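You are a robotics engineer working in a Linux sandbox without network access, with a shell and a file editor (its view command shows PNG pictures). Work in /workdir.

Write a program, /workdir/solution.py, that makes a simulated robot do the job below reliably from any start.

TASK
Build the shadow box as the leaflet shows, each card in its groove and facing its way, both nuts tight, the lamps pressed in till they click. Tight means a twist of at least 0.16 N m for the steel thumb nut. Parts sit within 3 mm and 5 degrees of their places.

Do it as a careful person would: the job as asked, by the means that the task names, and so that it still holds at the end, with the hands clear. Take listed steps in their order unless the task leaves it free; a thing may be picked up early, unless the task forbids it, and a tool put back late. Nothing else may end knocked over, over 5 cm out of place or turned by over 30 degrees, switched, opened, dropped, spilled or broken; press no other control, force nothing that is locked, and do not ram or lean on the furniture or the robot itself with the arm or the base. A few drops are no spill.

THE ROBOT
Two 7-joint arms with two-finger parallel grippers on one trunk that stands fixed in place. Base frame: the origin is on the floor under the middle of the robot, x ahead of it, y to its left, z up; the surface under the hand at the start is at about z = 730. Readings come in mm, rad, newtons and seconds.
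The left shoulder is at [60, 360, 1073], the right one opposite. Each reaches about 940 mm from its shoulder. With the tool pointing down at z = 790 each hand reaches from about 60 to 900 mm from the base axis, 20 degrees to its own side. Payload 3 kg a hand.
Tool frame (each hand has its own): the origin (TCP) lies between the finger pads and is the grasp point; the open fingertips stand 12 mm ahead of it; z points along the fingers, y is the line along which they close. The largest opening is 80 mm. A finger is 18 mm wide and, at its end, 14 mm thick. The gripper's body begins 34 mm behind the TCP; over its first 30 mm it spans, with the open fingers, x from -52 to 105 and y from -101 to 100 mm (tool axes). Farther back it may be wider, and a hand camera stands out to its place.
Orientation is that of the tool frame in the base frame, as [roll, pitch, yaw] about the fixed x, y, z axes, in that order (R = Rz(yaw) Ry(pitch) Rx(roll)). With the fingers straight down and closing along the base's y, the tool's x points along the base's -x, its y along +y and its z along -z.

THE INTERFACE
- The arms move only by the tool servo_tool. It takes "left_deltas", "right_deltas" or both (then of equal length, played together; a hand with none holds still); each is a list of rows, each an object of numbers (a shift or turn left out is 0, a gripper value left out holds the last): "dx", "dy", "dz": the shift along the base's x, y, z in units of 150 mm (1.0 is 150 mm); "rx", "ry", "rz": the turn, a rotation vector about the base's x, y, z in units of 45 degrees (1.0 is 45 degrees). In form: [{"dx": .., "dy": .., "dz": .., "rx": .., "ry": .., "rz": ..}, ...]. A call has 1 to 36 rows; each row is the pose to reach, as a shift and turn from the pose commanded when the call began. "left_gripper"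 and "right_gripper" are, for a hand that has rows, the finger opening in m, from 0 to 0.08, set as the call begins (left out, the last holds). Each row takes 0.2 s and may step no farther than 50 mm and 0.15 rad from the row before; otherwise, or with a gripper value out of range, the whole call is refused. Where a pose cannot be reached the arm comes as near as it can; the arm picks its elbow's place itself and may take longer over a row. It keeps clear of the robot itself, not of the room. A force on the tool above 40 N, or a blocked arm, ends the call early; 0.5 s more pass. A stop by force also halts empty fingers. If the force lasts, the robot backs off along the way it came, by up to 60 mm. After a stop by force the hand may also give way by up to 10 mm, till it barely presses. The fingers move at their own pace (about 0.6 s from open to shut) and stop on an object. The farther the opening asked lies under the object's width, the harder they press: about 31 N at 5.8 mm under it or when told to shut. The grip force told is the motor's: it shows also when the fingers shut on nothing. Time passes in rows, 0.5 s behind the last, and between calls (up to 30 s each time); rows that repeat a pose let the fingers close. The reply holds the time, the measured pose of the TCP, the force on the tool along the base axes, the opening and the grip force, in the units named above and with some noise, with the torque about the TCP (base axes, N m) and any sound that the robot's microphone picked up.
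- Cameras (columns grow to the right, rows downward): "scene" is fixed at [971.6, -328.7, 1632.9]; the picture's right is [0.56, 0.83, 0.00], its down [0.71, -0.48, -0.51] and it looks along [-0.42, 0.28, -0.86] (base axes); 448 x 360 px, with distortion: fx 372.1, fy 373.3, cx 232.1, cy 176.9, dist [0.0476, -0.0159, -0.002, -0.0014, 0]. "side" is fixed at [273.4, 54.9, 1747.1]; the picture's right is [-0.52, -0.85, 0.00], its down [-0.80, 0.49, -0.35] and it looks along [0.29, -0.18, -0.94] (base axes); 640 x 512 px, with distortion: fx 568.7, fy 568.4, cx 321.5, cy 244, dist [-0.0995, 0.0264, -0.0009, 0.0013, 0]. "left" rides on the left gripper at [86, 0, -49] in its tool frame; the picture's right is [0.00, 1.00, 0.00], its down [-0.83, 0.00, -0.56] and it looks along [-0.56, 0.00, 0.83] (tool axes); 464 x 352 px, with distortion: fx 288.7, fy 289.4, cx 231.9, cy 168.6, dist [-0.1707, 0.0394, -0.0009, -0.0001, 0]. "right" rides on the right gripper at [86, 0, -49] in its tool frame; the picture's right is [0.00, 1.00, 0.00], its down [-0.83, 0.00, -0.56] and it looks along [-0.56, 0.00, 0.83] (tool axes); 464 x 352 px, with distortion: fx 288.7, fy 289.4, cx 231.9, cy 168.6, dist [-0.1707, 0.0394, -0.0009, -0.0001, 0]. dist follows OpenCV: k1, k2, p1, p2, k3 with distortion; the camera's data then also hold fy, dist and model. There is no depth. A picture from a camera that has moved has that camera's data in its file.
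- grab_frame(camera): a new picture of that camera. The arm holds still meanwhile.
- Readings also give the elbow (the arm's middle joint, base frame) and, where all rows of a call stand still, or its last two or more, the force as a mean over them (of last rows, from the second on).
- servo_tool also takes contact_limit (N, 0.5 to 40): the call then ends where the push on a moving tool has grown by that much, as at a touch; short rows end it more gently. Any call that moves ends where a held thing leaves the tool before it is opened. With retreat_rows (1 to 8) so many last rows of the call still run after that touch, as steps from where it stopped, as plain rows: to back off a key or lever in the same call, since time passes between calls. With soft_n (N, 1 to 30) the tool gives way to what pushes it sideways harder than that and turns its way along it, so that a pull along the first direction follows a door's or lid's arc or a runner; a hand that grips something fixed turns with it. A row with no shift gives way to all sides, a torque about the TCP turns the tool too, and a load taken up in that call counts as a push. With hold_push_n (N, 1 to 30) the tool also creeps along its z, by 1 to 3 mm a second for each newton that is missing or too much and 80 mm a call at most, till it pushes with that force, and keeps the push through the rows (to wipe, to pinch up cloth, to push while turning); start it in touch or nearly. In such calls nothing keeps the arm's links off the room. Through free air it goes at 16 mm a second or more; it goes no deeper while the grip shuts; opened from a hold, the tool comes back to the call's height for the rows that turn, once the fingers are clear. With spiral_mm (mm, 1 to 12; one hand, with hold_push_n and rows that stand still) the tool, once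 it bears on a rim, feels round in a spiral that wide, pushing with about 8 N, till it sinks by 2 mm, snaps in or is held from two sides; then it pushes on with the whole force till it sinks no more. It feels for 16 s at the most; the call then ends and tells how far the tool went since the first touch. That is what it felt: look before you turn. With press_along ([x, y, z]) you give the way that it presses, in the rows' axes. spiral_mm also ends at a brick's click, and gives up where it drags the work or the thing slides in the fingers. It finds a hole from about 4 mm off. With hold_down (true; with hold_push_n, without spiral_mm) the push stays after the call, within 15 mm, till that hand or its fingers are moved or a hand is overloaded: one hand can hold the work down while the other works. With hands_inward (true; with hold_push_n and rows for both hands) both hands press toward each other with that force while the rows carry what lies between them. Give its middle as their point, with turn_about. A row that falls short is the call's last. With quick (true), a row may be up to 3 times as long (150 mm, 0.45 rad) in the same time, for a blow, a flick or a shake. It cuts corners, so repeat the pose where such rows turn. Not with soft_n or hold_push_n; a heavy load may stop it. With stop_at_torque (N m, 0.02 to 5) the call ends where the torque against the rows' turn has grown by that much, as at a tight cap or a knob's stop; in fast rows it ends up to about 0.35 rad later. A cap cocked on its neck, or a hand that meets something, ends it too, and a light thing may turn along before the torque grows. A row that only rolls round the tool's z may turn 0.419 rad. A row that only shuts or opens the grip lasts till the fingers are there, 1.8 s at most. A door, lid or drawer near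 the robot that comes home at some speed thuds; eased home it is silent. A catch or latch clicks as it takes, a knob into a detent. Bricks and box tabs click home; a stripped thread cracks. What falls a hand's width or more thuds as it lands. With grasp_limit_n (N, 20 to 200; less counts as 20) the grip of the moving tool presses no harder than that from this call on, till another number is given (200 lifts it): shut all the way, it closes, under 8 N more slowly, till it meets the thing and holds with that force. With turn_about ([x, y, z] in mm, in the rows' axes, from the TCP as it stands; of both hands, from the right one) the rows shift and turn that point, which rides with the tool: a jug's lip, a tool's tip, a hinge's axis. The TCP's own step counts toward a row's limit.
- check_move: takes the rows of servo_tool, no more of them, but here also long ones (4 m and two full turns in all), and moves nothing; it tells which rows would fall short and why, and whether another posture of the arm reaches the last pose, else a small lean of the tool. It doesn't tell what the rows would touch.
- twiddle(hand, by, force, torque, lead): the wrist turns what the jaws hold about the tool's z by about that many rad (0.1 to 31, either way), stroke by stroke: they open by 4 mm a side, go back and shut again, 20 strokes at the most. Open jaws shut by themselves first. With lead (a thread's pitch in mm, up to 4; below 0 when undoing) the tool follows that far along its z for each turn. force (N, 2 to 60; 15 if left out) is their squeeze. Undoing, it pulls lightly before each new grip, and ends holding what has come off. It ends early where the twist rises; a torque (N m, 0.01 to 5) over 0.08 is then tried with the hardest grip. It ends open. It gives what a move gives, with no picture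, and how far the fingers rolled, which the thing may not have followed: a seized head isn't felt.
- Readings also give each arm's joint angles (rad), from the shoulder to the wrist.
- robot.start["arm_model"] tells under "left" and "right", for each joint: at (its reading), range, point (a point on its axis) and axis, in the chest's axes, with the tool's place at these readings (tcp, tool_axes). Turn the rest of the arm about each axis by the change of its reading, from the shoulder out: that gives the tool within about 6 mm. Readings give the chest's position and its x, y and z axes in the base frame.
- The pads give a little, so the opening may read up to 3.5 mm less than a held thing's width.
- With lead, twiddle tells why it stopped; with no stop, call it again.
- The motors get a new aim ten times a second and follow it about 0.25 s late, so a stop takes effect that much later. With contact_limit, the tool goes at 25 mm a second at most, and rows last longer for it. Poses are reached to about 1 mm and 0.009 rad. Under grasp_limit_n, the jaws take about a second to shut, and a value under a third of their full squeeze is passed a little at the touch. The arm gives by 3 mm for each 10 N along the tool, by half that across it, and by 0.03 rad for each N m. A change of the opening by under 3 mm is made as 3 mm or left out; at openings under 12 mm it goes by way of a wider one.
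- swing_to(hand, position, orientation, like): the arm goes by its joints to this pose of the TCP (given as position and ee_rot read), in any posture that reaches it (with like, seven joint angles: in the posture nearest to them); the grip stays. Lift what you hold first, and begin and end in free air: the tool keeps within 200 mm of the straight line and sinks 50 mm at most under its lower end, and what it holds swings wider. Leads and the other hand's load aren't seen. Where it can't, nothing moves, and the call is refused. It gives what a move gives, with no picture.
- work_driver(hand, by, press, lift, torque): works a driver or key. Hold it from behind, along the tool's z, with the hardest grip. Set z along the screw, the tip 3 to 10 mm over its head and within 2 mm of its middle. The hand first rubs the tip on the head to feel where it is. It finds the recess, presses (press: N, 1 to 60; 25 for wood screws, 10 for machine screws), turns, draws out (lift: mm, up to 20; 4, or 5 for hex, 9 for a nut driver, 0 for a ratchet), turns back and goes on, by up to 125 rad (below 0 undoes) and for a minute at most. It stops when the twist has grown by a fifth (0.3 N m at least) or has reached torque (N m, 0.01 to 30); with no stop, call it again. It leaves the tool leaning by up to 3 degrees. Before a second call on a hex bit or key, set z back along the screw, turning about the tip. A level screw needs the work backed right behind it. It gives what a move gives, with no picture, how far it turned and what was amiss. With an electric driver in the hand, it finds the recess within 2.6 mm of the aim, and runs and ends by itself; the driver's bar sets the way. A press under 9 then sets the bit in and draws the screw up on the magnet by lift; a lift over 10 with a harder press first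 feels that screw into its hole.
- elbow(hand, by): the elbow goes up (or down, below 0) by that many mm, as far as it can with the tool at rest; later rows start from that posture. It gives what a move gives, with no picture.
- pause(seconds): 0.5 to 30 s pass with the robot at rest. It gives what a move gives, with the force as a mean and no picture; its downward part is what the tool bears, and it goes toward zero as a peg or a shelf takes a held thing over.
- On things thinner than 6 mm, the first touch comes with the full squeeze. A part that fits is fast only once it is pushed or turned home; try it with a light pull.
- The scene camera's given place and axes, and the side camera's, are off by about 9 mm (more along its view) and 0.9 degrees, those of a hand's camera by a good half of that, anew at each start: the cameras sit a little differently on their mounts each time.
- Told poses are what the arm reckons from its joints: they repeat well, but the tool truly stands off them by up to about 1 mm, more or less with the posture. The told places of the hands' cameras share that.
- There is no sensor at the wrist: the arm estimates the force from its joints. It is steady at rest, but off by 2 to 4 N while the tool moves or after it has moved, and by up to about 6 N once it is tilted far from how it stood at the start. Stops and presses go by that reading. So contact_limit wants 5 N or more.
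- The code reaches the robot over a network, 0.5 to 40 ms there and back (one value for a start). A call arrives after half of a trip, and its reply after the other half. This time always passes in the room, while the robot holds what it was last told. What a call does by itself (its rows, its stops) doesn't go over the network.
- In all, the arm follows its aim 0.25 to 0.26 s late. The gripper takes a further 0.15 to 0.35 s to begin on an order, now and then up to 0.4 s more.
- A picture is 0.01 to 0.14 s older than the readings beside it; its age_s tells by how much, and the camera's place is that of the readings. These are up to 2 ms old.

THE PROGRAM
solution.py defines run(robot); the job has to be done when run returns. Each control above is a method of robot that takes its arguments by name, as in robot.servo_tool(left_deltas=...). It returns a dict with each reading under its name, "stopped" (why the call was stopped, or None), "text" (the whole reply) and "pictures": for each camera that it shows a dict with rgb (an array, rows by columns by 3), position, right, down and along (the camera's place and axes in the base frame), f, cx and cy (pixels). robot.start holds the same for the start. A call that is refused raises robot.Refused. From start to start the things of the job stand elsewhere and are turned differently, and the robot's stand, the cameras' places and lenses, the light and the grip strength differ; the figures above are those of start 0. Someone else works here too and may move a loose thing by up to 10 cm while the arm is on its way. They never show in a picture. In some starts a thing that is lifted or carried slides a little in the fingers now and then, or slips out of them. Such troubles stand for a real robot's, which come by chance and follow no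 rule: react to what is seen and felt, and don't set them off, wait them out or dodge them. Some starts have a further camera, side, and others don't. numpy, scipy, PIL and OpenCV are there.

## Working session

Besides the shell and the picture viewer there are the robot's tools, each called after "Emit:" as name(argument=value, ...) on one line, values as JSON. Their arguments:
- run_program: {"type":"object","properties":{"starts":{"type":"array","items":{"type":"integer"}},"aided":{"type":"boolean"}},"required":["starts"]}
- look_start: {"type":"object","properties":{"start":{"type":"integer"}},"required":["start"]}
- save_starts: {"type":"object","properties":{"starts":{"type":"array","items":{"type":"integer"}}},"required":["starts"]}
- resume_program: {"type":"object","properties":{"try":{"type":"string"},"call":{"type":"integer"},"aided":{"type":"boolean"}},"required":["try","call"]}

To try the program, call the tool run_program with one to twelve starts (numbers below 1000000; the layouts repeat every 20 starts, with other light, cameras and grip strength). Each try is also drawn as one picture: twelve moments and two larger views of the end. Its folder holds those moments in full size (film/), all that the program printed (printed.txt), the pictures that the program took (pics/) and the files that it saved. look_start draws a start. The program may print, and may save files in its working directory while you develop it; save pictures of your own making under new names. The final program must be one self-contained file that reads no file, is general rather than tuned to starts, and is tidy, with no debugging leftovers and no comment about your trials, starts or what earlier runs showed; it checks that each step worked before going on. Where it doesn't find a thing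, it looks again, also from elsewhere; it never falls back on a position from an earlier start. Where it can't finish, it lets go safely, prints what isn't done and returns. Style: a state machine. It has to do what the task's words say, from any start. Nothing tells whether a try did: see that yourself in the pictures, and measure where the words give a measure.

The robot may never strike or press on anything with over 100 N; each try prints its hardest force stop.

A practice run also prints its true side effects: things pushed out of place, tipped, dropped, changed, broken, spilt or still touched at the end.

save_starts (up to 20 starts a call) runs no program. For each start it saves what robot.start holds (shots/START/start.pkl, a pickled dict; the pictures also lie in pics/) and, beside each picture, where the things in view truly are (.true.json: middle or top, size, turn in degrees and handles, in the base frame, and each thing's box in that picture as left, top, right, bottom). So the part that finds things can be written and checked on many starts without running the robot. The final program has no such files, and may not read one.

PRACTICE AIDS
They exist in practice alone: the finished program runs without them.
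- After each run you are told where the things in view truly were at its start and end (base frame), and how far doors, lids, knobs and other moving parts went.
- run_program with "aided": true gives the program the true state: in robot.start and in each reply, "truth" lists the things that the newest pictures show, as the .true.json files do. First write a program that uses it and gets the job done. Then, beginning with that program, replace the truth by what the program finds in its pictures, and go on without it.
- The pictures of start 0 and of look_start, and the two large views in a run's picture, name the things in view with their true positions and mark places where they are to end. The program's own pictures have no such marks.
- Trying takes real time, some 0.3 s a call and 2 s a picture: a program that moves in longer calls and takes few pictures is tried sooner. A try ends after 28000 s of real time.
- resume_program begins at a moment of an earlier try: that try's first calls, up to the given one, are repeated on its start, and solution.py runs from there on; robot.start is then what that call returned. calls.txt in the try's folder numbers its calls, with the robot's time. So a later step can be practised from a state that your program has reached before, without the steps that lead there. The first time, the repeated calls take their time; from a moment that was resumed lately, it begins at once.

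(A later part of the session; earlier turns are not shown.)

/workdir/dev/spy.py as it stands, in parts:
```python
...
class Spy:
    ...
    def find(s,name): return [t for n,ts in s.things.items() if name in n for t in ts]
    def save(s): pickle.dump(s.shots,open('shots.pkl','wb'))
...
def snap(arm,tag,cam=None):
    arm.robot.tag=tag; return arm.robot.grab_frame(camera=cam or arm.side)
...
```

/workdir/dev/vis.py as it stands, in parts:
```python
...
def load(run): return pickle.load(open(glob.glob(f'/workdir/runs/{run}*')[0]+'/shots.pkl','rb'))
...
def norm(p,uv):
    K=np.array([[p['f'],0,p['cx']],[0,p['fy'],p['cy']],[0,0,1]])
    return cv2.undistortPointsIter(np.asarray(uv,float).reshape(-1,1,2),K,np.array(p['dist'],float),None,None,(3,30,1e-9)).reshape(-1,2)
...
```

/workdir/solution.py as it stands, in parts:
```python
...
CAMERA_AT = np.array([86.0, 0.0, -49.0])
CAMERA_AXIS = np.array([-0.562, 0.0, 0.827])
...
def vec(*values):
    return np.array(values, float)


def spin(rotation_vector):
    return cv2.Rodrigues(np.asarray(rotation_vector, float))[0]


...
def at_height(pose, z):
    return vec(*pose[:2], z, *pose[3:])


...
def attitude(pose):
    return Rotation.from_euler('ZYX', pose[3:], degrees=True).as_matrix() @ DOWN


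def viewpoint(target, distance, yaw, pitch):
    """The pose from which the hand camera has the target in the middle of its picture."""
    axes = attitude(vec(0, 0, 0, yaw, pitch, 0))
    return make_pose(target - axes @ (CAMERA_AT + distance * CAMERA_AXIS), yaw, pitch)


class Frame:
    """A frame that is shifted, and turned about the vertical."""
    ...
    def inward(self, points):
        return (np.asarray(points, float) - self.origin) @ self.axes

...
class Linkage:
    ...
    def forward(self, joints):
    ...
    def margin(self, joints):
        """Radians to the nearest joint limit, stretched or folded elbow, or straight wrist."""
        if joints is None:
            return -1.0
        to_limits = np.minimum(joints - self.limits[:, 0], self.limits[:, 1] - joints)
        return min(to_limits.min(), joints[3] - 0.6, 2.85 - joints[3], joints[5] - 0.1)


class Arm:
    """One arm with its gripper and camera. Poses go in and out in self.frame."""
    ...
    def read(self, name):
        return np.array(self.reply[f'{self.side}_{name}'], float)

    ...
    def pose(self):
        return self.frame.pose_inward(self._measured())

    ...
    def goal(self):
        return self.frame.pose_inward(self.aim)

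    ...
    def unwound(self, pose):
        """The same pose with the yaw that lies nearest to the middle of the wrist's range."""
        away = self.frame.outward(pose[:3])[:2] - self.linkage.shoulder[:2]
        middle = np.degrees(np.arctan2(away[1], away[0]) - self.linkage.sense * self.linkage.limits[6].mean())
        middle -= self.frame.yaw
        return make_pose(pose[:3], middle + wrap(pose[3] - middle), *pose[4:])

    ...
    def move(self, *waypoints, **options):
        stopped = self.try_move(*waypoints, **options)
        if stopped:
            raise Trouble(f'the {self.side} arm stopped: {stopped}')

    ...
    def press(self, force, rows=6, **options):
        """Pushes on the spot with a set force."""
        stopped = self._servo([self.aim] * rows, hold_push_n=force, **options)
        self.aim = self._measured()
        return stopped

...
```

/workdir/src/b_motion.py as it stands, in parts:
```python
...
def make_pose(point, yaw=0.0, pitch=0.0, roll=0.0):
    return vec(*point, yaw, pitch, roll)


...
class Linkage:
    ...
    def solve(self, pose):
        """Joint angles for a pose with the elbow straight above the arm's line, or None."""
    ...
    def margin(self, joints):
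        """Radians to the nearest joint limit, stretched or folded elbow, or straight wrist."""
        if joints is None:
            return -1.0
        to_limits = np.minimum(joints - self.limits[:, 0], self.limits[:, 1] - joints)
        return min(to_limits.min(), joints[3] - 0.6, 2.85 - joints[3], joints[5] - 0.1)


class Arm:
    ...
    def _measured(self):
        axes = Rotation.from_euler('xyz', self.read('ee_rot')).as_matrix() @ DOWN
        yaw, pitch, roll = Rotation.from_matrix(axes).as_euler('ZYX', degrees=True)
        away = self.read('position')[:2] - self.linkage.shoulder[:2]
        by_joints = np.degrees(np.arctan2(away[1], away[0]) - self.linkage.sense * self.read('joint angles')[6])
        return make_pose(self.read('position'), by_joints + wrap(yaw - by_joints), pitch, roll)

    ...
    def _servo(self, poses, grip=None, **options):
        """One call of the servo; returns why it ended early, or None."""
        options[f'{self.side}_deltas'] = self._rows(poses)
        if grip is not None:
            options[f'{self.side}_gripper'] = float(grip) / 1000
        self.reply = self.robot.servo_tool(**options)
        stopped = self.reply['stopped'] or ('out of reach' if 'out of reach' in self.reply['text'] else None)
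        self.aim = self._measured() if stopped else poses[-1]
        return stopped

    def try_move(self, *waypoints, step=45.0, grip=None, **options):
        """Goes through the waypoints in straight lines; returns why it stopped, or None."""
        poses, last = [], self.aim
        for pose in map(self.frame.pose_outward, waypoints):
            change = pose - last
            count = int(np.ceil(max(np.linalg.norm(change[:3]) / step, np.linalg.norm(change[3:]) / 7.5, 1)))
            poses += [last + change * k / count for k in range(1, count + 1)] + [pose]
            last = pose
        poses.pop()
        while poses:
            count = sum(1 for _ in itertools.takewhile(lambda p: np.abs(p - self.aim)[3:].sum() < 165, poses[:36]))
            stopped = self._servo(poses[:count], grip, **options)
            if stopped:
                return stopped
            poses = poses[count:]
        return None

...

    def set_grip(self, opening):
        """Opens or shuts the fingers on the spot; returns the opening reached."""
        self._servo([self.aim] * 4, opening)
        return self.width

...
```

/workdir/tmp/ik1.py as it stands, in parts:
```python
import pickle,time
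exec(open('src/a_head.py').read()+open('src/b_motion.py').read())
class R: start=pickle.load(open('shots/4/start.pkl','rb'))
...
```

View /workdir/tmp/a.png

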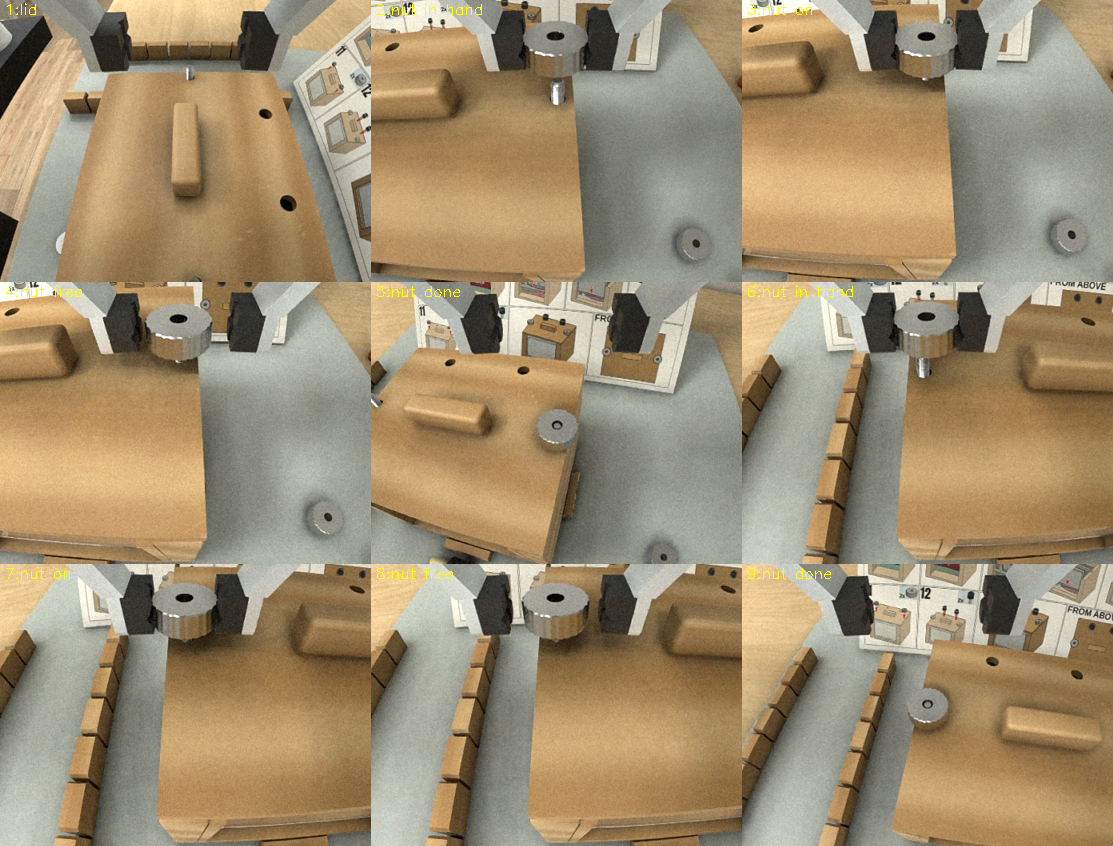

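```bash
cd /workdir
cat > src/c_view.py <<'E'


# ---------------------------------------------------------------- pictures

def box_corners(x, y, z):
    return np.array(list(itertools.product(x, y, z)), float)


class View:
    """A hand camera's picture, with the camera's place in a frame."""

    def __init__(self, picture, opening, frame=Frame(), mount_error=np.zeros(6)):
        self.rgb = picture['rgb'].astype(np.float32)
        self.focal, self.middle = vec(picture['f'], picture['fy']), vec(picture['cx'], picture['cy'])
        self.distortion = np.array(picture['dist'], float)
        u, _, v = np.linalg.svd(np.array([picture['right'], picture['down'], picture['along']], float).T)
        self.told_axes, self.told_position = u @ v, np.array(picture['position'], float)
        self.free = self._beside_fingers(opening, mount_error)
        self.place(frame, mount_error)

    def place(self, frame, mount_error):
        self.position = frame.inward(self.told_position + self.told_axes @ mount_error[:3])
        self.axes = frame.axes.T @ self.told_axes @ spin(mount_error[3:] / 1000)
        return self

    def _beside_fingers(self, opening, mount_error):
        """Marks the pixels that the fingers do not hide."""
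        axes = np.c_[vec(0, 1, 0), np.cross(CAMERA_AXIS, vec(0, 1, 0)), CAMERA_AXIS]
        self.position, self.axes = CAMERA_AT + axes @ mount_error[:3], axes @ spin(mount_error[3:] / 1000)
        free, slack = np.ones(self.rgb.shape[:2], np.uint8), 3 if mount_error.any() else 8
        for side in (1, -1):
            inner, across = opening / 2 - slack, (-10 - slack, 10 + slack)
            corners = np.r_[box_corners(across, (side * inner, side * (inner + 14 + 2 * slack)), (-9, 12 + slack)),
                            box_corners(across, (side * (inner + 10), side * (inner + 26 + 2 * slack)), (-22, -34))]
            cv2.fillConvexPoly(free, cv2.convexHull(self.project(corners).astype(np.int32)), 0)
        return free.astype(np.float32)

    def project(self, points):
        seen = (np.asarray(points, float) - self.position) @ self.axes
        depth = np.maximum(seen[..., 2], 1.0)
        x, y = seen[..., 0] / depth, seen[..., 1] / depth
        k1, k2, p1, p2, _ = self.distortion
        r = np.minimum(x * x + y * y, 2.0)
        radial = 1 + k1 * r + k2 * r * r
        return np.stack([x * radial + 2 * p1 * x * y + p2 * (r + 2 * x * x),
                         y * radial + 2 * p2 * x * y + p1 * (r + 2 * y * y)], -1) * self.focal + self.middle

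    @staticmethod
    def _pick(image, pixels):
        grid = np.clip(pixels, -9, 9999).reshape(-1, pixels.shape[-2], 2).astype(np.float32)
        return cv2.remap(image, grid, None, cv2.INTER_LINEAR).reshape(pixels.shape[:-1] + image.shape[2:])

    def colours(self, pixels):
        """The colours at these pixels, and which of them lie in the free part of the picture."""
        return self._pick(self.rgb, pixels), self._pick(self.free, pixels) > 0.999

    def sample(self, points):
        return self.colours(self.project(points))


def plane(xs, ys, z):
    """A level grid of points; rows run along x and columns along y."""
    return np.stack(np.broadcast_arrays(np.asarray(xs, float)[:, None], np.asarray(ys, float)[None], float(z)), -1)
E
cat > src/e_space.py <<'E'


# ---------------------------------------------------------------- room for the hand

def box_edges(x, y, z, spacing=7.0):
    ticks = [np.linspace(a, b, int(abs(b - a) / spacing) + 2) for a, b in (x, y, z)]
    points = np.stack(np.meshgrid(*ticks, indexing='ij'), -1).reshape(-1, 3)
    return points[((points == vec(x[0], y[0], z[0])) | (points == vec(x[1], y[1], z[1]))).sum(1) >= 2]


def finger_points(opening):
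    half = opening / 2
    return np.vstack([box_edges(x, (side * (half + y[0]), side * (half + y[1])), z, 5) for side in (1, -1)
                      for x, y, z in (((-9, 9), (0, 14), (-8, 12)), ((-10, 10), (10, 26), (-34, -22)))])


def body_points():
    """The gripper's body, its camera and the wrist, in tool axes."""
    outline = np.array([(28, -91), (71, -65), (94, -49), (106, -67), (83, -82)], float)
    camera = [(x, y, z) for a, b in zip(outline, outline[1:]) for x, z in np.linspace(a, b, 5) for y in (-13, 0, 13)]
    wrist = [(44 * np.cos(a), 44 * np.sin(a), z) for a in np.linspace(0, 2 * np.pi, 16, endpoint=False)
             for z in np.linspace(-107, -250, 7)]
    return np.vstack([box_edges((-20, 20), (-103, 103), (-107, -34), 10), box_edges((-7, 7), (-103, 103), (-34, -34), 10),
                      box_edges((-52, -28), (-16, 16), (-80, -44)), box_edges((-30, 30), (-90, 90), (-150, -110), 20),
                      camera, wrist])


BODY = body_points()


def solid(x, y, half_x, half_y, top, yaw=0.0, radius=0.0):
    """An upright block on the board, with its outline grown by a radius."""
    return Frame(x, y, top, yaw), vec(half_x, half_y), radius


FIXTURES = [solid(0, 0, 74, 85, 117), solid(-5, 0, 9, 31, 135),
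            solid(0, 0, 83, 26, 8), solid(0, 0, 26, 94, 8),
            solid(0, 76.5, 0, 0, 131, radius=13), solid(0, -76.5, 0, 0, 131, radius=13),
            solid(-17, 215, 143, 70, 30),
            solid(-106, -220, 0, 0, 22, radius=12), solid(-106, -280, 0, 0, 22, radius=12),
            solid(0, -640, 300, 305, 25), solid(166, -640, 25, 300, 50)]
CARDS_IN_RACK = solid(-17, 215, 128, 69, 100)


def distance_to(points, solids):
    """How far each point stands off the solids and the leaflet."""
    x, y, z = np.moveaxis(points, -1, 0)
    gap = np.maximum.reduce([(169 + 0.577 * z - x) * 0.866, np.abs(y) - 210, z - 265])
    for frame, half, radius in solids:
        local = frame.inward(points)
        out = np.abs(local[..., :2]) - half
        beside = np.linalg.norm(np.maximum(out, 0), axis=-1) + np.minimum(out.max(-1), 0) - radius
        gap = np.minimum(gap, np.maximum(beside, local[..., 2]))
    return gap


def hand_room(pose, opening, solids):
    """The least gap round the hand at a pose; the way straight up from it is at least as free."""
    axes = attitude(pose)
    body, fingers = BODY @ axes.T + pose[:3], finger_points(opening) @ axes.T + pose[:3]
    return min(distance_to(np.r_[body, fingers], solids).min(), body[:, 2].min())


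def reachable(arm, pose, solids, least=0.22):
    """Whether the joints reach a pose with ease, with the forearm clear of everything."""
    joints = arm.joints(pose)
    if arm.linkage.margin(joints) < least:
        return False
    points = arm.frame.inward(arm.linkage.forward(joints)[2])
    forearm = np.r_[np.linspace(points[3], points[5], 5), [(points[5] + points[6]) / 2]]
    return min(distance_to(forearm, solids).min(), forearm[:, 2].min()) > 80
E
cat > dev/ex7.py <<'E'
def run(robot):
    robot=Spy(robot)
    try: go(robot)
    finally: robot.save()
def look(arm,pose,tag):
    arm.move(pose,pose); snap(arm,tag)
def pick_view(arm,target,dist,cands,solids):
    for yaw,pitch in cands:
        p=arm.unwound(viewpoint(target,dist,yaw,pitch))
        if hand_room(p,80,solids)>20 and reachable(arm,p,solids): return p
def go(robot):
    L,R=Arm(robot,'left'),Arm(robot,'right')
    look(L,vec(430,300,1120,-55,0,0),'S3'); L.move(vec(450,520,1100,0,0,0))
    look(R,vec(430,-300,1120,55,0,0),'S2'); snap(R,'side','side') if 'side' in robot.start['pictures'] else 0
    look(R,vec(400,-60,1130,0,0,0),'S1'); look(R,vec(450,-60,1150,0,22,0),'S4')
    F=Frame(*robot.find('case')[0]['centre'][:2],739); L.frame=R.frame=F
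    solids=FIXTURES+[CARDS_IN_RACK]
    def caseviews(arm,s):
        for yaw,pitch in((-60,20),(-25,-8),(10,25),(45,-5),(80,22),(115,0),(150,20),(185,-5)):
            for dp in(0,-8,8,-16,16):
                p=arm.unwound(viewpoint(vec(0,0,90),235,s*yaw,pitch+dp))
                if hand_room(p,80,solids)>20 and reachable(arm,p,solids):
                    look(arm,p,f'case_{arm.side}_{yaw}'); break
            else: print('no view',arm.side,yaw)
    caseviews(R,1)
    for tag,t,c in(('gap',(122,0,10),[(y,p) for p in(34,25,15) for y in(90,110,70,-90,130)]),('back',(70,-200,10),[(y,p) for p in(34,25,15) for y in(90,70,110,50)]),
                   ('corner',(-110,-210,10),[(y,p) for p in(34,25,15) for y in(0,20,-20,45)]),('front',(-130,0,10),[(y,p) for p in(34,25,15) for y in(0,20,-20,45)])):
        p=pick_view(R,vec(*t),320,c,solids)
        if p is None: print('no view',tag)
        else: look(R,p,'survey_'+tag)
    for t in robot.find('nut')+robot.find('lamp')+robot.find('lid'):
        c=F.inward(t['centre']); best=None; n=t['name'].split()[-1]
        for h in(85,120,160,200):
            for yaw in sorted(range(-90,200,30),key=lambda y:abs(y-R.goal[3])):
                p=R.unwound(vec(c[0],c[1],h,yaw,0,0))
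                if hand_room(p,80,solids)>10 and reachable(R,p,solids): best=p; break
            if best is not None: break
        if best is None: print('no near view',c); continue
        R.move(at_height(R.goal,max(R.goal[2],220)),at_height(best,220),best,best); snap(R,'near_'+n)
    R.move(at_height(R.goal,250),vec(0,-430,330,0,0,0))
    caseviews(L,-1)
    for tag,t,d,c in(('a',(-80,215,90),230,[(0,10),(0,20)]),('b',(60,215,90),230,[(0,10),(0,0)]),('c',(-17,215,100),270,[(-90,30),(-90,20),(-90,10)])):
        p=pick_view(L,vec(*t),d,c,solids)
        if p is None: print('no view rack',tag)
        else: L.move(at_height(L.goal,max(L.goal[2],p[2]))); look(L,p,'rack_'+tag)
    print('end',L.reply['clock'],L.read('joint angles'),R.read('joint angles'))
E
cat > mk.sh <<'E'
#!/bin/bash
# mk.sh [extra files]: builds solution.py from src/ (plus practice files)
cd /workdir; cat src/*.py "$@" > solution.py; python3 -c "import ast;ast.parse(open('solution.py').read())" && python3 -B -c "import solution" && wc -l solution.py
E
chmod +x mk.sh; ./mk.sh dev/spy.py dev/ex7.py
```

```text
456 solution.py
```

Emit:
run_program(starts=[40,48,53,55], aided=true)

```text
start 40: the program crashed; ended at 35 s after 28 calls; force stops 0; side effects: none; picture: runs/010_start40/film.png
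truly, at the start (base frame, mm): clear pane middle [675.0, 160.0, 789.0], turned -90.0 degrees; white scene card middle [567.0, 160.0, 789.0], turned -90.0 degrees; red scene card middle [495.0, 160.0, 789.0], turned -90.0 degrees; green scene card middle [711.0, 160.0, 789.0], turned -90.0 degrees; teal scene card middle [603.0, 160.0, 789.0], turned -90.0 degrees; grey scene card middle [531.0, 160.0, 789.0], turned -90.0 degrees; gold scene card middle [639.0, 160.0, 789.0], turned -90.0 degrees; blue scene card middle [747.0, 160.0, 789.0], turned -90.0 degrees; shadow box lid middle [668.0, -305.0, 751.0], turned 5.0 degrees; steel thumb nut middle [508.0, -328.0, 745.0], turned -26.0 degrees; push-in lamp middle [747.0, -115.0, 750.0], turned 135.0 degrees; steel thumb nut middle [499.0, -65.0, 745.0], turned -123.0 degrees; push-in lamp middle [472.0, -270.0, 750.0], turned -122.0 degrees; shadow box case middle [638.0, -55.0, 803.0], turned -90.0 degrees; gift tray middle [617.0, -545.0, 742.0], turned -90.0 degrees; orange peg stamp middle [804.0, -412.0, 758.0], turned -90.0 degrees
truly, at the end (base frame, mm): clear pane middle [675.0, 160.0, 789.0], turned -90.0 degrees; white scene card middle [567.0, 160.0, 789.0], turned -90.0 degrees; red scene card middle [495.0, 160.0, 789.0], turned -90.0 degrees; green scene card middle [711.0, 160.0, 789.0], turned -90.0 degrees; teal scene card middle [603.0, 160.0, 789.0], turned -90.0 degrees; grey scene card middle [531.0, 160.0, 789.0], turned -90.0 degrees; gold scene card middle [639.0, 160.0, 789.0], turned -90.0 degrees; blue scene card middle [747.0, 160.0, 789.0], turned -90.0 degrees; shadow box lid middle [668.0, -305.0, 751.0], turned 5.0 degrees; steel thumb nut middle [508.0, -328.0, 745.0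], turned -26.0 degrees; push-in lamp middle [747.0, -115.0, 750.0], turned 135.0 degrees; steel thumb nut middle [499.0, -65.0, 745.0], turned -123.0 degrees; push-in lamp middle [472.0, -270.0, 750.0], turned -122.0 degrees; shadow box case middle [638.0, -55.0, 803.0], turned -90.0 degrees; shadow box leaflet middle [906.0, -55.0, 872.0], turned -90.0 degrees; shadow box project board middle [727.0, -55.0, 749.0], turned -90.0 degrees
Traceback (most recent call last):
  File "solution.py", line 413, in run
    try: go(robot)
         ~~^^^^^^^
  File "solution.py", line 440, in go
    else: look(R,p,'survey_'+tag)
          ~~~~^^^^^^^^^^^^^^^^^^^
  File "solution.py", line 416, in look
    arm.move(pose,pose); snap(arm,tag)
    ~~~~~~~~^^^^^^^^^^^
  File "solution.py", line 225, in move
    raise Trouble(f'the {self.side} arm stopped: {stopped}')
<run_path>.Trouble: the right arm stopped: out of reach

start 48: the program ran to its end; ended at 87 s after 66 calls; force stops 0; side effects: none; picture: runs/010_start48/film.png
truly, at the start (base frame, mm): clear pane middle [475.0, 310.0, 789.0], turned -90.0 degrees; white scene card middle [367.0, 310.0, 789.0], turned -90.0 degrees; red scene card middle [295.0, 310.0, 789.0], turned -90.0 degrees; green scene card middle [511.0, 310.0, 789.0], turned -90.0 degrees; teal scene card middle [403.0, 310.0, 789.0], turned -90.0 degrees; grey scene card middle [331.0, 310.0, 789.0], turned -90.0 degrees; gold scene card middle [439.0, 310.0, 789.0], turned -90.0 degrees; blue scene card middle [547.0, 310.0, 789.0], turned -90.0 degrees; shadow box lid middle [498.0, -120.0, 751.0], turned -90.0 degrees; steel thumb nut middle [331.0, -9.0, 745.0], turned 174.0 degrees; push-in lamp middle [394.0, -37.0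, 750.0], turned -59.0 degrees; steel thumb nut middle [280.0, 99.0, 745.0], turned -169.0 degrees; push-in lamp middle [300.0, -166.0, 750.0], turned 102.0 degrees; shadow box case middle [438.0, 95.0, 803.0], turned -90.0 degrees; shadow box leaflet middle [706.0, 95.0, 872.0], turned -90.0 degrees; shadow box project board middle [527.0, 95.0, 749.0], turned -90.0 degrees
truly, at the end (base frame, mm): clear pane middle [475.0, 310.0, 789.0], turned -90.0 degrees; white scene card middle [367.0, 310.0, 789.0], turned -90.0 degrees; red scene card middle [295.0, 310.0, 789.0], turned -90.0 degrees; green scene card middle [511.0, 310.0, 789.0], turned -90.0 degrees; teal scene card middle [403.0, 310.0, 789.0], turned -90.0 degrees; grey scene card middle [331.0, 310.0, 789.0], turned -90.0 degrees; gold scene card middle [439.0, 310.0, 789.0], turned -90.0 degrees; blue scene card middle [547.0, 310.0, 789.0], turned -90.0 degrees; shadow box lid middle [498.0, -120.0, 751.0], turned -90.0 degrees; steel thumb nut middle [331.0, -9.0, 745.0], turned 174.0 degrees; push-in lamp middle [394.0, -37.0, 750.0], turned -59.0 degrees; steel thumb nut middle [280.0, 99.0, 745.0], turned -169.0 degrees; push-in lamp middle [300.0, -166.0, 750.0], turned 102.0 degrees; shadow box case middle [438.0, 95.0, 803.0], turned -90.0 degrees; gift tray middle [417.0, -395.0, 742.0], turned -90.0 degrees; folded green t-shirt middle [418.0, -418.0, 744.0], turned -91.0 degrees
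no near view [-138. -261.   11.]
no view rack a
end 87.5 [ 0.2 -0.4  0.2  2.6 -0.4  1.2 -0.9] [ 0.1 -0.5 -0.1  2.6 -0.   1.1  0.1]

start 53: the program ran to its end; ended at 95 s after 69 calls; force stops 0; side effects: none; picture: runs/010_start53/film.png
truly, at the start (base frame, mm): clear pane middle [575.0, 210.0, 789.0], turned -90.0 degrees; white scene card middle [467.0, 210.0, 789.0], turned -90.0 degrees; red scene card middle [395.0, 210.0, 789.0], turned -90.0 degrees; green scene card middle [611.0, 210.0, 789.0], turned -90.0 degrees; teal scene card middle [503.0, 210.0, 789.0], turned -90.0 degrees; grey scene card middle [431.0, 210.0, 789.0], turned -90.0 degrees; gold scene card middle [539.0, 210.0, 789.0], turned -90.0 degrees; blue scene card middle [647.0, 210.0, 789.0], turned -90.0 degrees; shadow box lid middle [598.0, -220.0, 751.0], turned -90.0 degrees; steel thumb nut middle [372.0, -208.0, 745.0], turned -16.0 degrees; push-in lamp middle [463.0, -231.0, 750.0], turned -105.0 degrees; steel thumb nut middle [671.0, 90.0, 745.0], turned 172.0 degrees; push-in lamp middle [643.0, -63.0, 750.0], turned 70.0 degrees; shadow box case middle [538.0, -5.0, 803.0], turned -90.0 degrees; orange peg stamp middle [704.0, -362.0, 758.0], turned -90.0 degrees; shadow box project board middle [627.0, -5.0, 749.0], turned -90.0 degrees
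truly, at the end (base frame, mm): clear pane middle [575.0, 210.0, 789.0], turned -90.0 degrees; white scene card middle [467.0, 210.0, 789.0], turned -90.0 degrees; red scene card middle [395.0, 210.0, 789.0], turned -90.0 degrees; green scene card middle [611.0, 210.0, 789.0], turned -90.0 degrees; teal scene card middle [503.0, 210.0, 789.0], turned -90.0 degrees; grey scene card middle [431.0, 210.0, 789.0], turned -90.0 degrees; gold scene card middle [539.0, 210.0, 789.0], turned -90.0 degrees; blue scene card middle [647.0, 210.0, 789.0], turned -90.0 degrees; shadow box lid middle [598.0, -220.0, 751.0], turned -90.0 degrees; steel thumb nut middle [372.0, -208.0, 745.0], turned -16.0 degrees; push-in lamp middle [463.0, -231.0, 750.0], turned 167.0 degrees; steel thumb nut middle [617.0, 110.0, 745.0], turned 173.0 degrees; push-in lamp middle [643.0, -62.0, 750.0], turned 158.0 degrees; shadow box case middle [538.0, -5.0, 803.0], turned -90.0 degrees; gift tray middle [517.0, -495.0, 742.0], turned -90.0 degrees; folded green t-shirt middle [517.0, -518.0, 744.0], turned -91.0 degrees
no near view [-166. -203.    6.]
no near view [ -75. -226.   11.]
end 95.2 [-0.1  0.1  0.6  2.1 -0.5  1.3 -0.8] [-0.7 -0.2  0.5  2.3  0.1  1.1 -0.3]

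start 55: the program crashed; ended at 33 s after 27 calls; force stops 0; side effects: none; picture: runs/010_start55/film.png
truly, at the start (base frame, mm): clear pane middle [625.0, 310.0, 789.0], turned -90.0 degrees; white scene card middle [517.0, 310.0, 789.0], turned -90.0 degrees; red scene card middle [445.0, 310.0, 789.0], turned -90.0 degrees; green scene card middle [661.0, 310.0, 789.0], turned -90.0 degrees; teal scene card middle [553.0, 310.0, 789.0], turned -90.0 degrees; grey scene card middle [481.0, 310.0, 789.0], turned -90.0 degrees; gold scene card middle [589.0, 310.0, 789.0], turned -90.0 degrees; blue scene card middle [697.0, 310.0, 789.0], turned -90.0 degrees; shadow box lid middle [648.0, -120.0, 751.0], turned -90.0 degrees; steel thumb nut middle [423.0, -33.0, 745.0], turned -179.0 degrees; push-in lamp middle [543.0, -173.0, 750.0], turned 168.0 degrees; steel thumb nut middle [695.0, 64.0, 745.0], turned 31.0 degrees; push-in lamp middle [423.0, 98.0, 750.0], turned -112.0 degrees; shadow box case middle [588.0, 95.0, 803.0], turned -90.0 degrees; shadow box project board middle [677.0, 95.0, 749.0], turned -90.0 degrees
truly, at the end (base frame, mm): clear pane middle [625.0, 310.0, 789.0], turned -90.0 degrees; white scene card middle [517.0, 310.0, 789.0], turned -90.0 degrees; red scene card middle [445.0, 310.0, 789.0], turned -90.0 degrees; green scene card middle [661.0, 310.0, 789.0], turned -90.0 degrees; teal scene card middle [553.0, 310.0, 789.0], turned -90.0 degrees; grey scene card middle [481.0, 310.0, 789.0], turned -90.0 degrees; gold scene card middle [589.0, 310.0, 789.0], turned -90.0 degrees; blue scene card middle [697.0, 310.0, 789.0], turned -90.0 degrees; shadow box lid middle [648.0, -120.0, 751.0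], turned -90.0 degrees; steel thumb nut middle [423.0, -33.0, 745.0], turned -179.0 degrees; push-in lamp middle [543.0, -173.0, 750.0], turned 168.0 degrees; steel thumb nut middle [695.0, 64.0, 745.0], turned 31.0 degrees; push-in lamp middle [423.0, 98.0, 750.0], turned -112.0 degrees; shadow box case middle [588.0, 95.0, 803.0], turned -90.0 degrees; shadow box leaflet middle [856.0, 95.0, 872.0], turned -90.0 degrees; shadow box project board middle [677.0, 95.0, 749.0], turned -90.0 degrees
Traceback (most recent call last):
  File "solution.py", line 413, in run
    try: go(robot)
         ~~^^^^^^^
  File "solution.py", line 440, in go
    else: look(R,p,'survey_'+tag)
          ~~~~^^^^^^^^^^^^^^^^^^^
  File "solution.py", line 416, in look
    arm.move(pose,pose); snap(arm,tag)
    ~~~~~~~~^^^^^^^^^^^
  File "solution.py", line 225, in move
    raise Trouble(f'the {self.side} arm stopped: {stopped}')
<run_path>.Trouble: the right arm stopped: out of reach
```

```bash
cd /workdir; ls runs | tail -5; tail -4 runs/010_start40/calls.txt | cut -c1-400; python3 - <<'E'
import pickle,numpy as np
for s in(40,55):
    S=pickle.load(open(f'runs/010_start{s}/shots.pkl','rb'))
    for x in S[-3:]: print(s,x['name'],x['read']['right_position'],x['read']['right_ee_rot'],x['read']['right_joint angles'])
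S=pickle.load(open(f'runs/010_start53/shots.pkl','rb'))
for x in S:
    print(x['name'],x['read']['clock'],np.round(x['read'][x['cam']+'_position']) if x['cam']!='side' else '',[t['centre'][:2] for t in x['truth'] if 'nut' in t['name'] and t['centre'][0]>550])
E
```

```text
009_start4
010_start40
010_start48
010_start53
010_start55
25 29.4 s servo_tool
26 29.4 s grab_frame
27 33.8 s servo_tool
28 35.1 s servo_tool
40 case_right_115 [657.6, -97.1, 974.3] [-3.14, -0.002, -1.134] [-0.126, 0.487, 0.62, 1.754, -0.332, 1.004, -1.388]
40 case_right_150 [632.5, -51.7, 981.2] [-3.136, -0.349, -0.524] [-0.01, 0.396, 0.614, 1.895, -0.719, 0.867, -1.607]
40 case_right_185 [696.8, -49.6, 969.3] [-3.138, 0.087, 0.091] [-0.079, 0.787, 0.75, 1.36, -0.487, 1.274, -2.534]
55 case_right_115 [607.4, 53.2, 974.3] [-3.14, 0.0, -1.136] [0.288, 0.552, 0.435, 1.599, -0.258, 1.049, -1.21]
55 case_right_150 [582.3, 98.5, 981.2] [3.14, -0.347, -0.522] [0.443, 0.532, 0.419, 1.628, -0.648, 1.03, -1.473]
55 case_right_185 [646.3, 100.0, 969.8] [-3.141, 0.087, 0.086] [0.298, 0.88, 0.595, 1.11, -0.405, 1.342, -2.393]
S3 2.5 [ 430.  300. 1120.] [[671.0, 90.0]]
S2 7.3 [ 430. -300. 1120.] [[671.0, 90.0]]
side 7.3  [[671.0, 90.0]]
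S1 9.9 [ 400.  -60. 1130.] [[671.0, 90.0]]
S4 11.4 [ 450.  -60. 1150.] [[671.0, 90.0]]
case_right_-60 14.2 [541. -11. 981.] [[671.0, 90.0]]
case_right_-25 16.4 [478.  22. 967.] [[671.0, 90.0]]
case_right_10 18.7 [557.  -2. 980.] [[671.0, 90.0]]
case_right_45 21.1 [497. -47. 970.] [[671.0, 90.0]]
case_right_80 23.2 [540.   6. 981.] [[671.0, 90.0]]
case_right_115 25.4 [558. -47. 975.] [[671.0, 90.0]]
case_right_150 27.5 [532.  -2. 982.] [[671.0, 90.0]]
case_right_185 29.7 [596.  -0. 970.] [[671.0, 90.0]]
survey_gap 33.0 [645.  36. 980.] [[671.0, 90.0]]
survey_back 35.0 [ 608. -162.  980.] [[671.0, 90.0]]
survey_corner 38.5 [ 471. -214.  980.] [[671.0, 90.0]]
survey_front 40.5 [451.  -5. 981.] [[671.0, 90.0]]
near_nut 43.9 [670.  90. 824.] [[617.0, 110.0]]
near_lamp 51.8 [643. -64. 824.] [[617.0, 110.0]]
near_lid 55.2 [ 598. -220.  824.] [[617.0, 110.0]]
case_left_-60 65.6 [541.  -0. 981.] [[617.0, 110.0]]
case_left_-25 67.7 [478. -33. 966.] [[617.0, 110.0]]
case_left_10 70.1 [557.  -8. 980.] [[617.0, 110.0]]
case_left_45 72.4 [497.  36. 970.] [[617.0, 110.0]]
case_left_80 74.6 [540. -17. 981.] [[617.0, 110.0]]
case_left_115 76.8 [557.  37. 974.] [[617.0, 110.0]]
case_left_150 78.9 [532.  -8. 981.] [[617.0, 110.0]]
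case_left_185 81.0 [596. -10. 970.] [[617.0, 110.0]]
rack_a 88.2 [440. 210. 976.] [[617.0, 110.0]]
rack_b 90.7 [580. 210. 975.] [[617.0, 110.0]]
rack_c 95.2 [ 522.  180. 1023.] [[617.0, 110.0]]
```

```bash
cd /workdir
python3 - <<'E'
import re
p='src/b_motion.py'; s=open(p).read()
s=s.replace('''        """Radians to the nearest joint limit, stretched or folded elbow, or straight wrist."""''','''        """Radians to the nearest joint limit, stretched elbow or straight wrist."""''')
s=s.replace("min(to_limits.min(), joints[3] - 0.6, 2.85 - joints[3], joints[5] - 0.1)","min(to_limits.min(), joints[3] - 0.6, joints[5] - 0.1)")
s=s.replace('''        stopped = self.reply['stopped'] or ('out of reach' if 'out of reach' in self.reply['text'] else None)
        self.aim = self._measured() if stopped else poses[-1]
        return stopped
''','''        stopped, reached = self.reply['stopped'], self._measured()
        miss = max(np.linalg.norm((reached - poses[-1])[:3]), 2 * np.abs(reached - poses[-1])[3:].max())
        if not stopped and miss > 5 and 'out of reach' in self.reply['text']:
            stopped = 'out of reach'
        self.aim = reached if stopped or miss > 1.5 else poses[-1]
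        return stopped
''')
s=s.replace('''    def set_grip(self''','''    def raise_elbow(self):
        """Brings the elbow back above the arm's line where it has swung aside."""
        joints = self.linkage.solve(self.aim)
        if joints is not None:
            sag = self.linkage.forward(joints)[2][3, 2] - self.read('elbow')[2]
            if sag > 12:
                self.reply = self.robot.elbow(hand=self.side, by=float(sag))

    def set_grip(self''')
open(p,'w').write(s)
p='src/e_space.py'; s=open(p).read()
s=s.replace("least=0.22","least=0.2")
s+='''

def route(arm, pose, solids, level):
    """Waypoints to a pose: straight up to a level, across, straight down. None if there is no way."""
    start = arm.goal
    outward = (start[:2] + pose[:2]) / 2 - arm.frame.inward(arm.linkage.shoulder)[:2]
    comfort = outward * (520 / np.linalg.norm(outward) - 1)
    for rise, detour in itertools.product((0, 50, 100), (None, 0, 0.5, 1)):
        way = [at_height(end, max(end[2], level + rise)) for end in (start, pose)]
        if detour is not None:
            middle = (way[0] + way[1]) / 2
            way.insert(1, make_pose(middle[:3] + detour * vec(*comfort, 0), middle[3]))
        between = [p for a, b in zip(way, way[1:]) for p in np.linspace(a, b, 7)[1:-1]] + way[1:]
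        if all(hand_room(p, 80, solids) > 10 and reachable(arm, p, solids, 0.1) for p in between):
            return way + [pose]
    return None
'''
open(p,'w').write(s)
p='src/b_motion.py'; s=open(p).read()
s=s.replace('''            change = pose - last
''','''            change = pose - last
            if poses and np.abs(change).max() < 0.01:
                continue
''')
open(p,'w').write(s)
p='dev/ex7.py'; s=open(p).read()
s=s.replace('''    arm.move(pose,pose); snap(arm,tag)''','''    way=[pose] if tag[0]=='S' else route(arm,pose,FIXTURES+[CARDS_IN_RACK],185)
    if way is None: print('no way',tag,arm.goal,pose); return
    if len(way)>3: print('detour',tag)
    s=arm.try_move(*way)
    if s or 'out of reach' in arm.reply['text']: print('STOP',tag,s,way,arm.read('joint angles'))
    q=arm.read('joint angles'); e=arm.read('elbow'); n=arm.robot.n; arm.raise_elbow()
    if arm.robot.n>n: print('elbow',tag,q,e,arm.read('joint angles'),arm.read('elbow'),arm.pose-pose)
    snap(arm,tag)''')
s=s.replace("R.move(at_height(R.goal,max(R.goal[2],220)),at_height(best,220),best,best); snap(R,'near_'+n)","look(R,best,'near_'+n)")
s=s.replace("R.move(at_height(R.goal,250),vec(0,-430,330,0,0,0))","R.move(at_height(R.goal,250),vec(60,-430,330,0,0,0))")
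s=s.replace("L.move(at_height(L.goal,max(L.goal[2],p[2]))); look(L,p,'rack_'+tag)","look(L,p,'rack_'+tag)")
open(p,'w').write(s)
E
./mk.sh dev/spy.py dev/ex7.py
```

```text
492 solution.py
```

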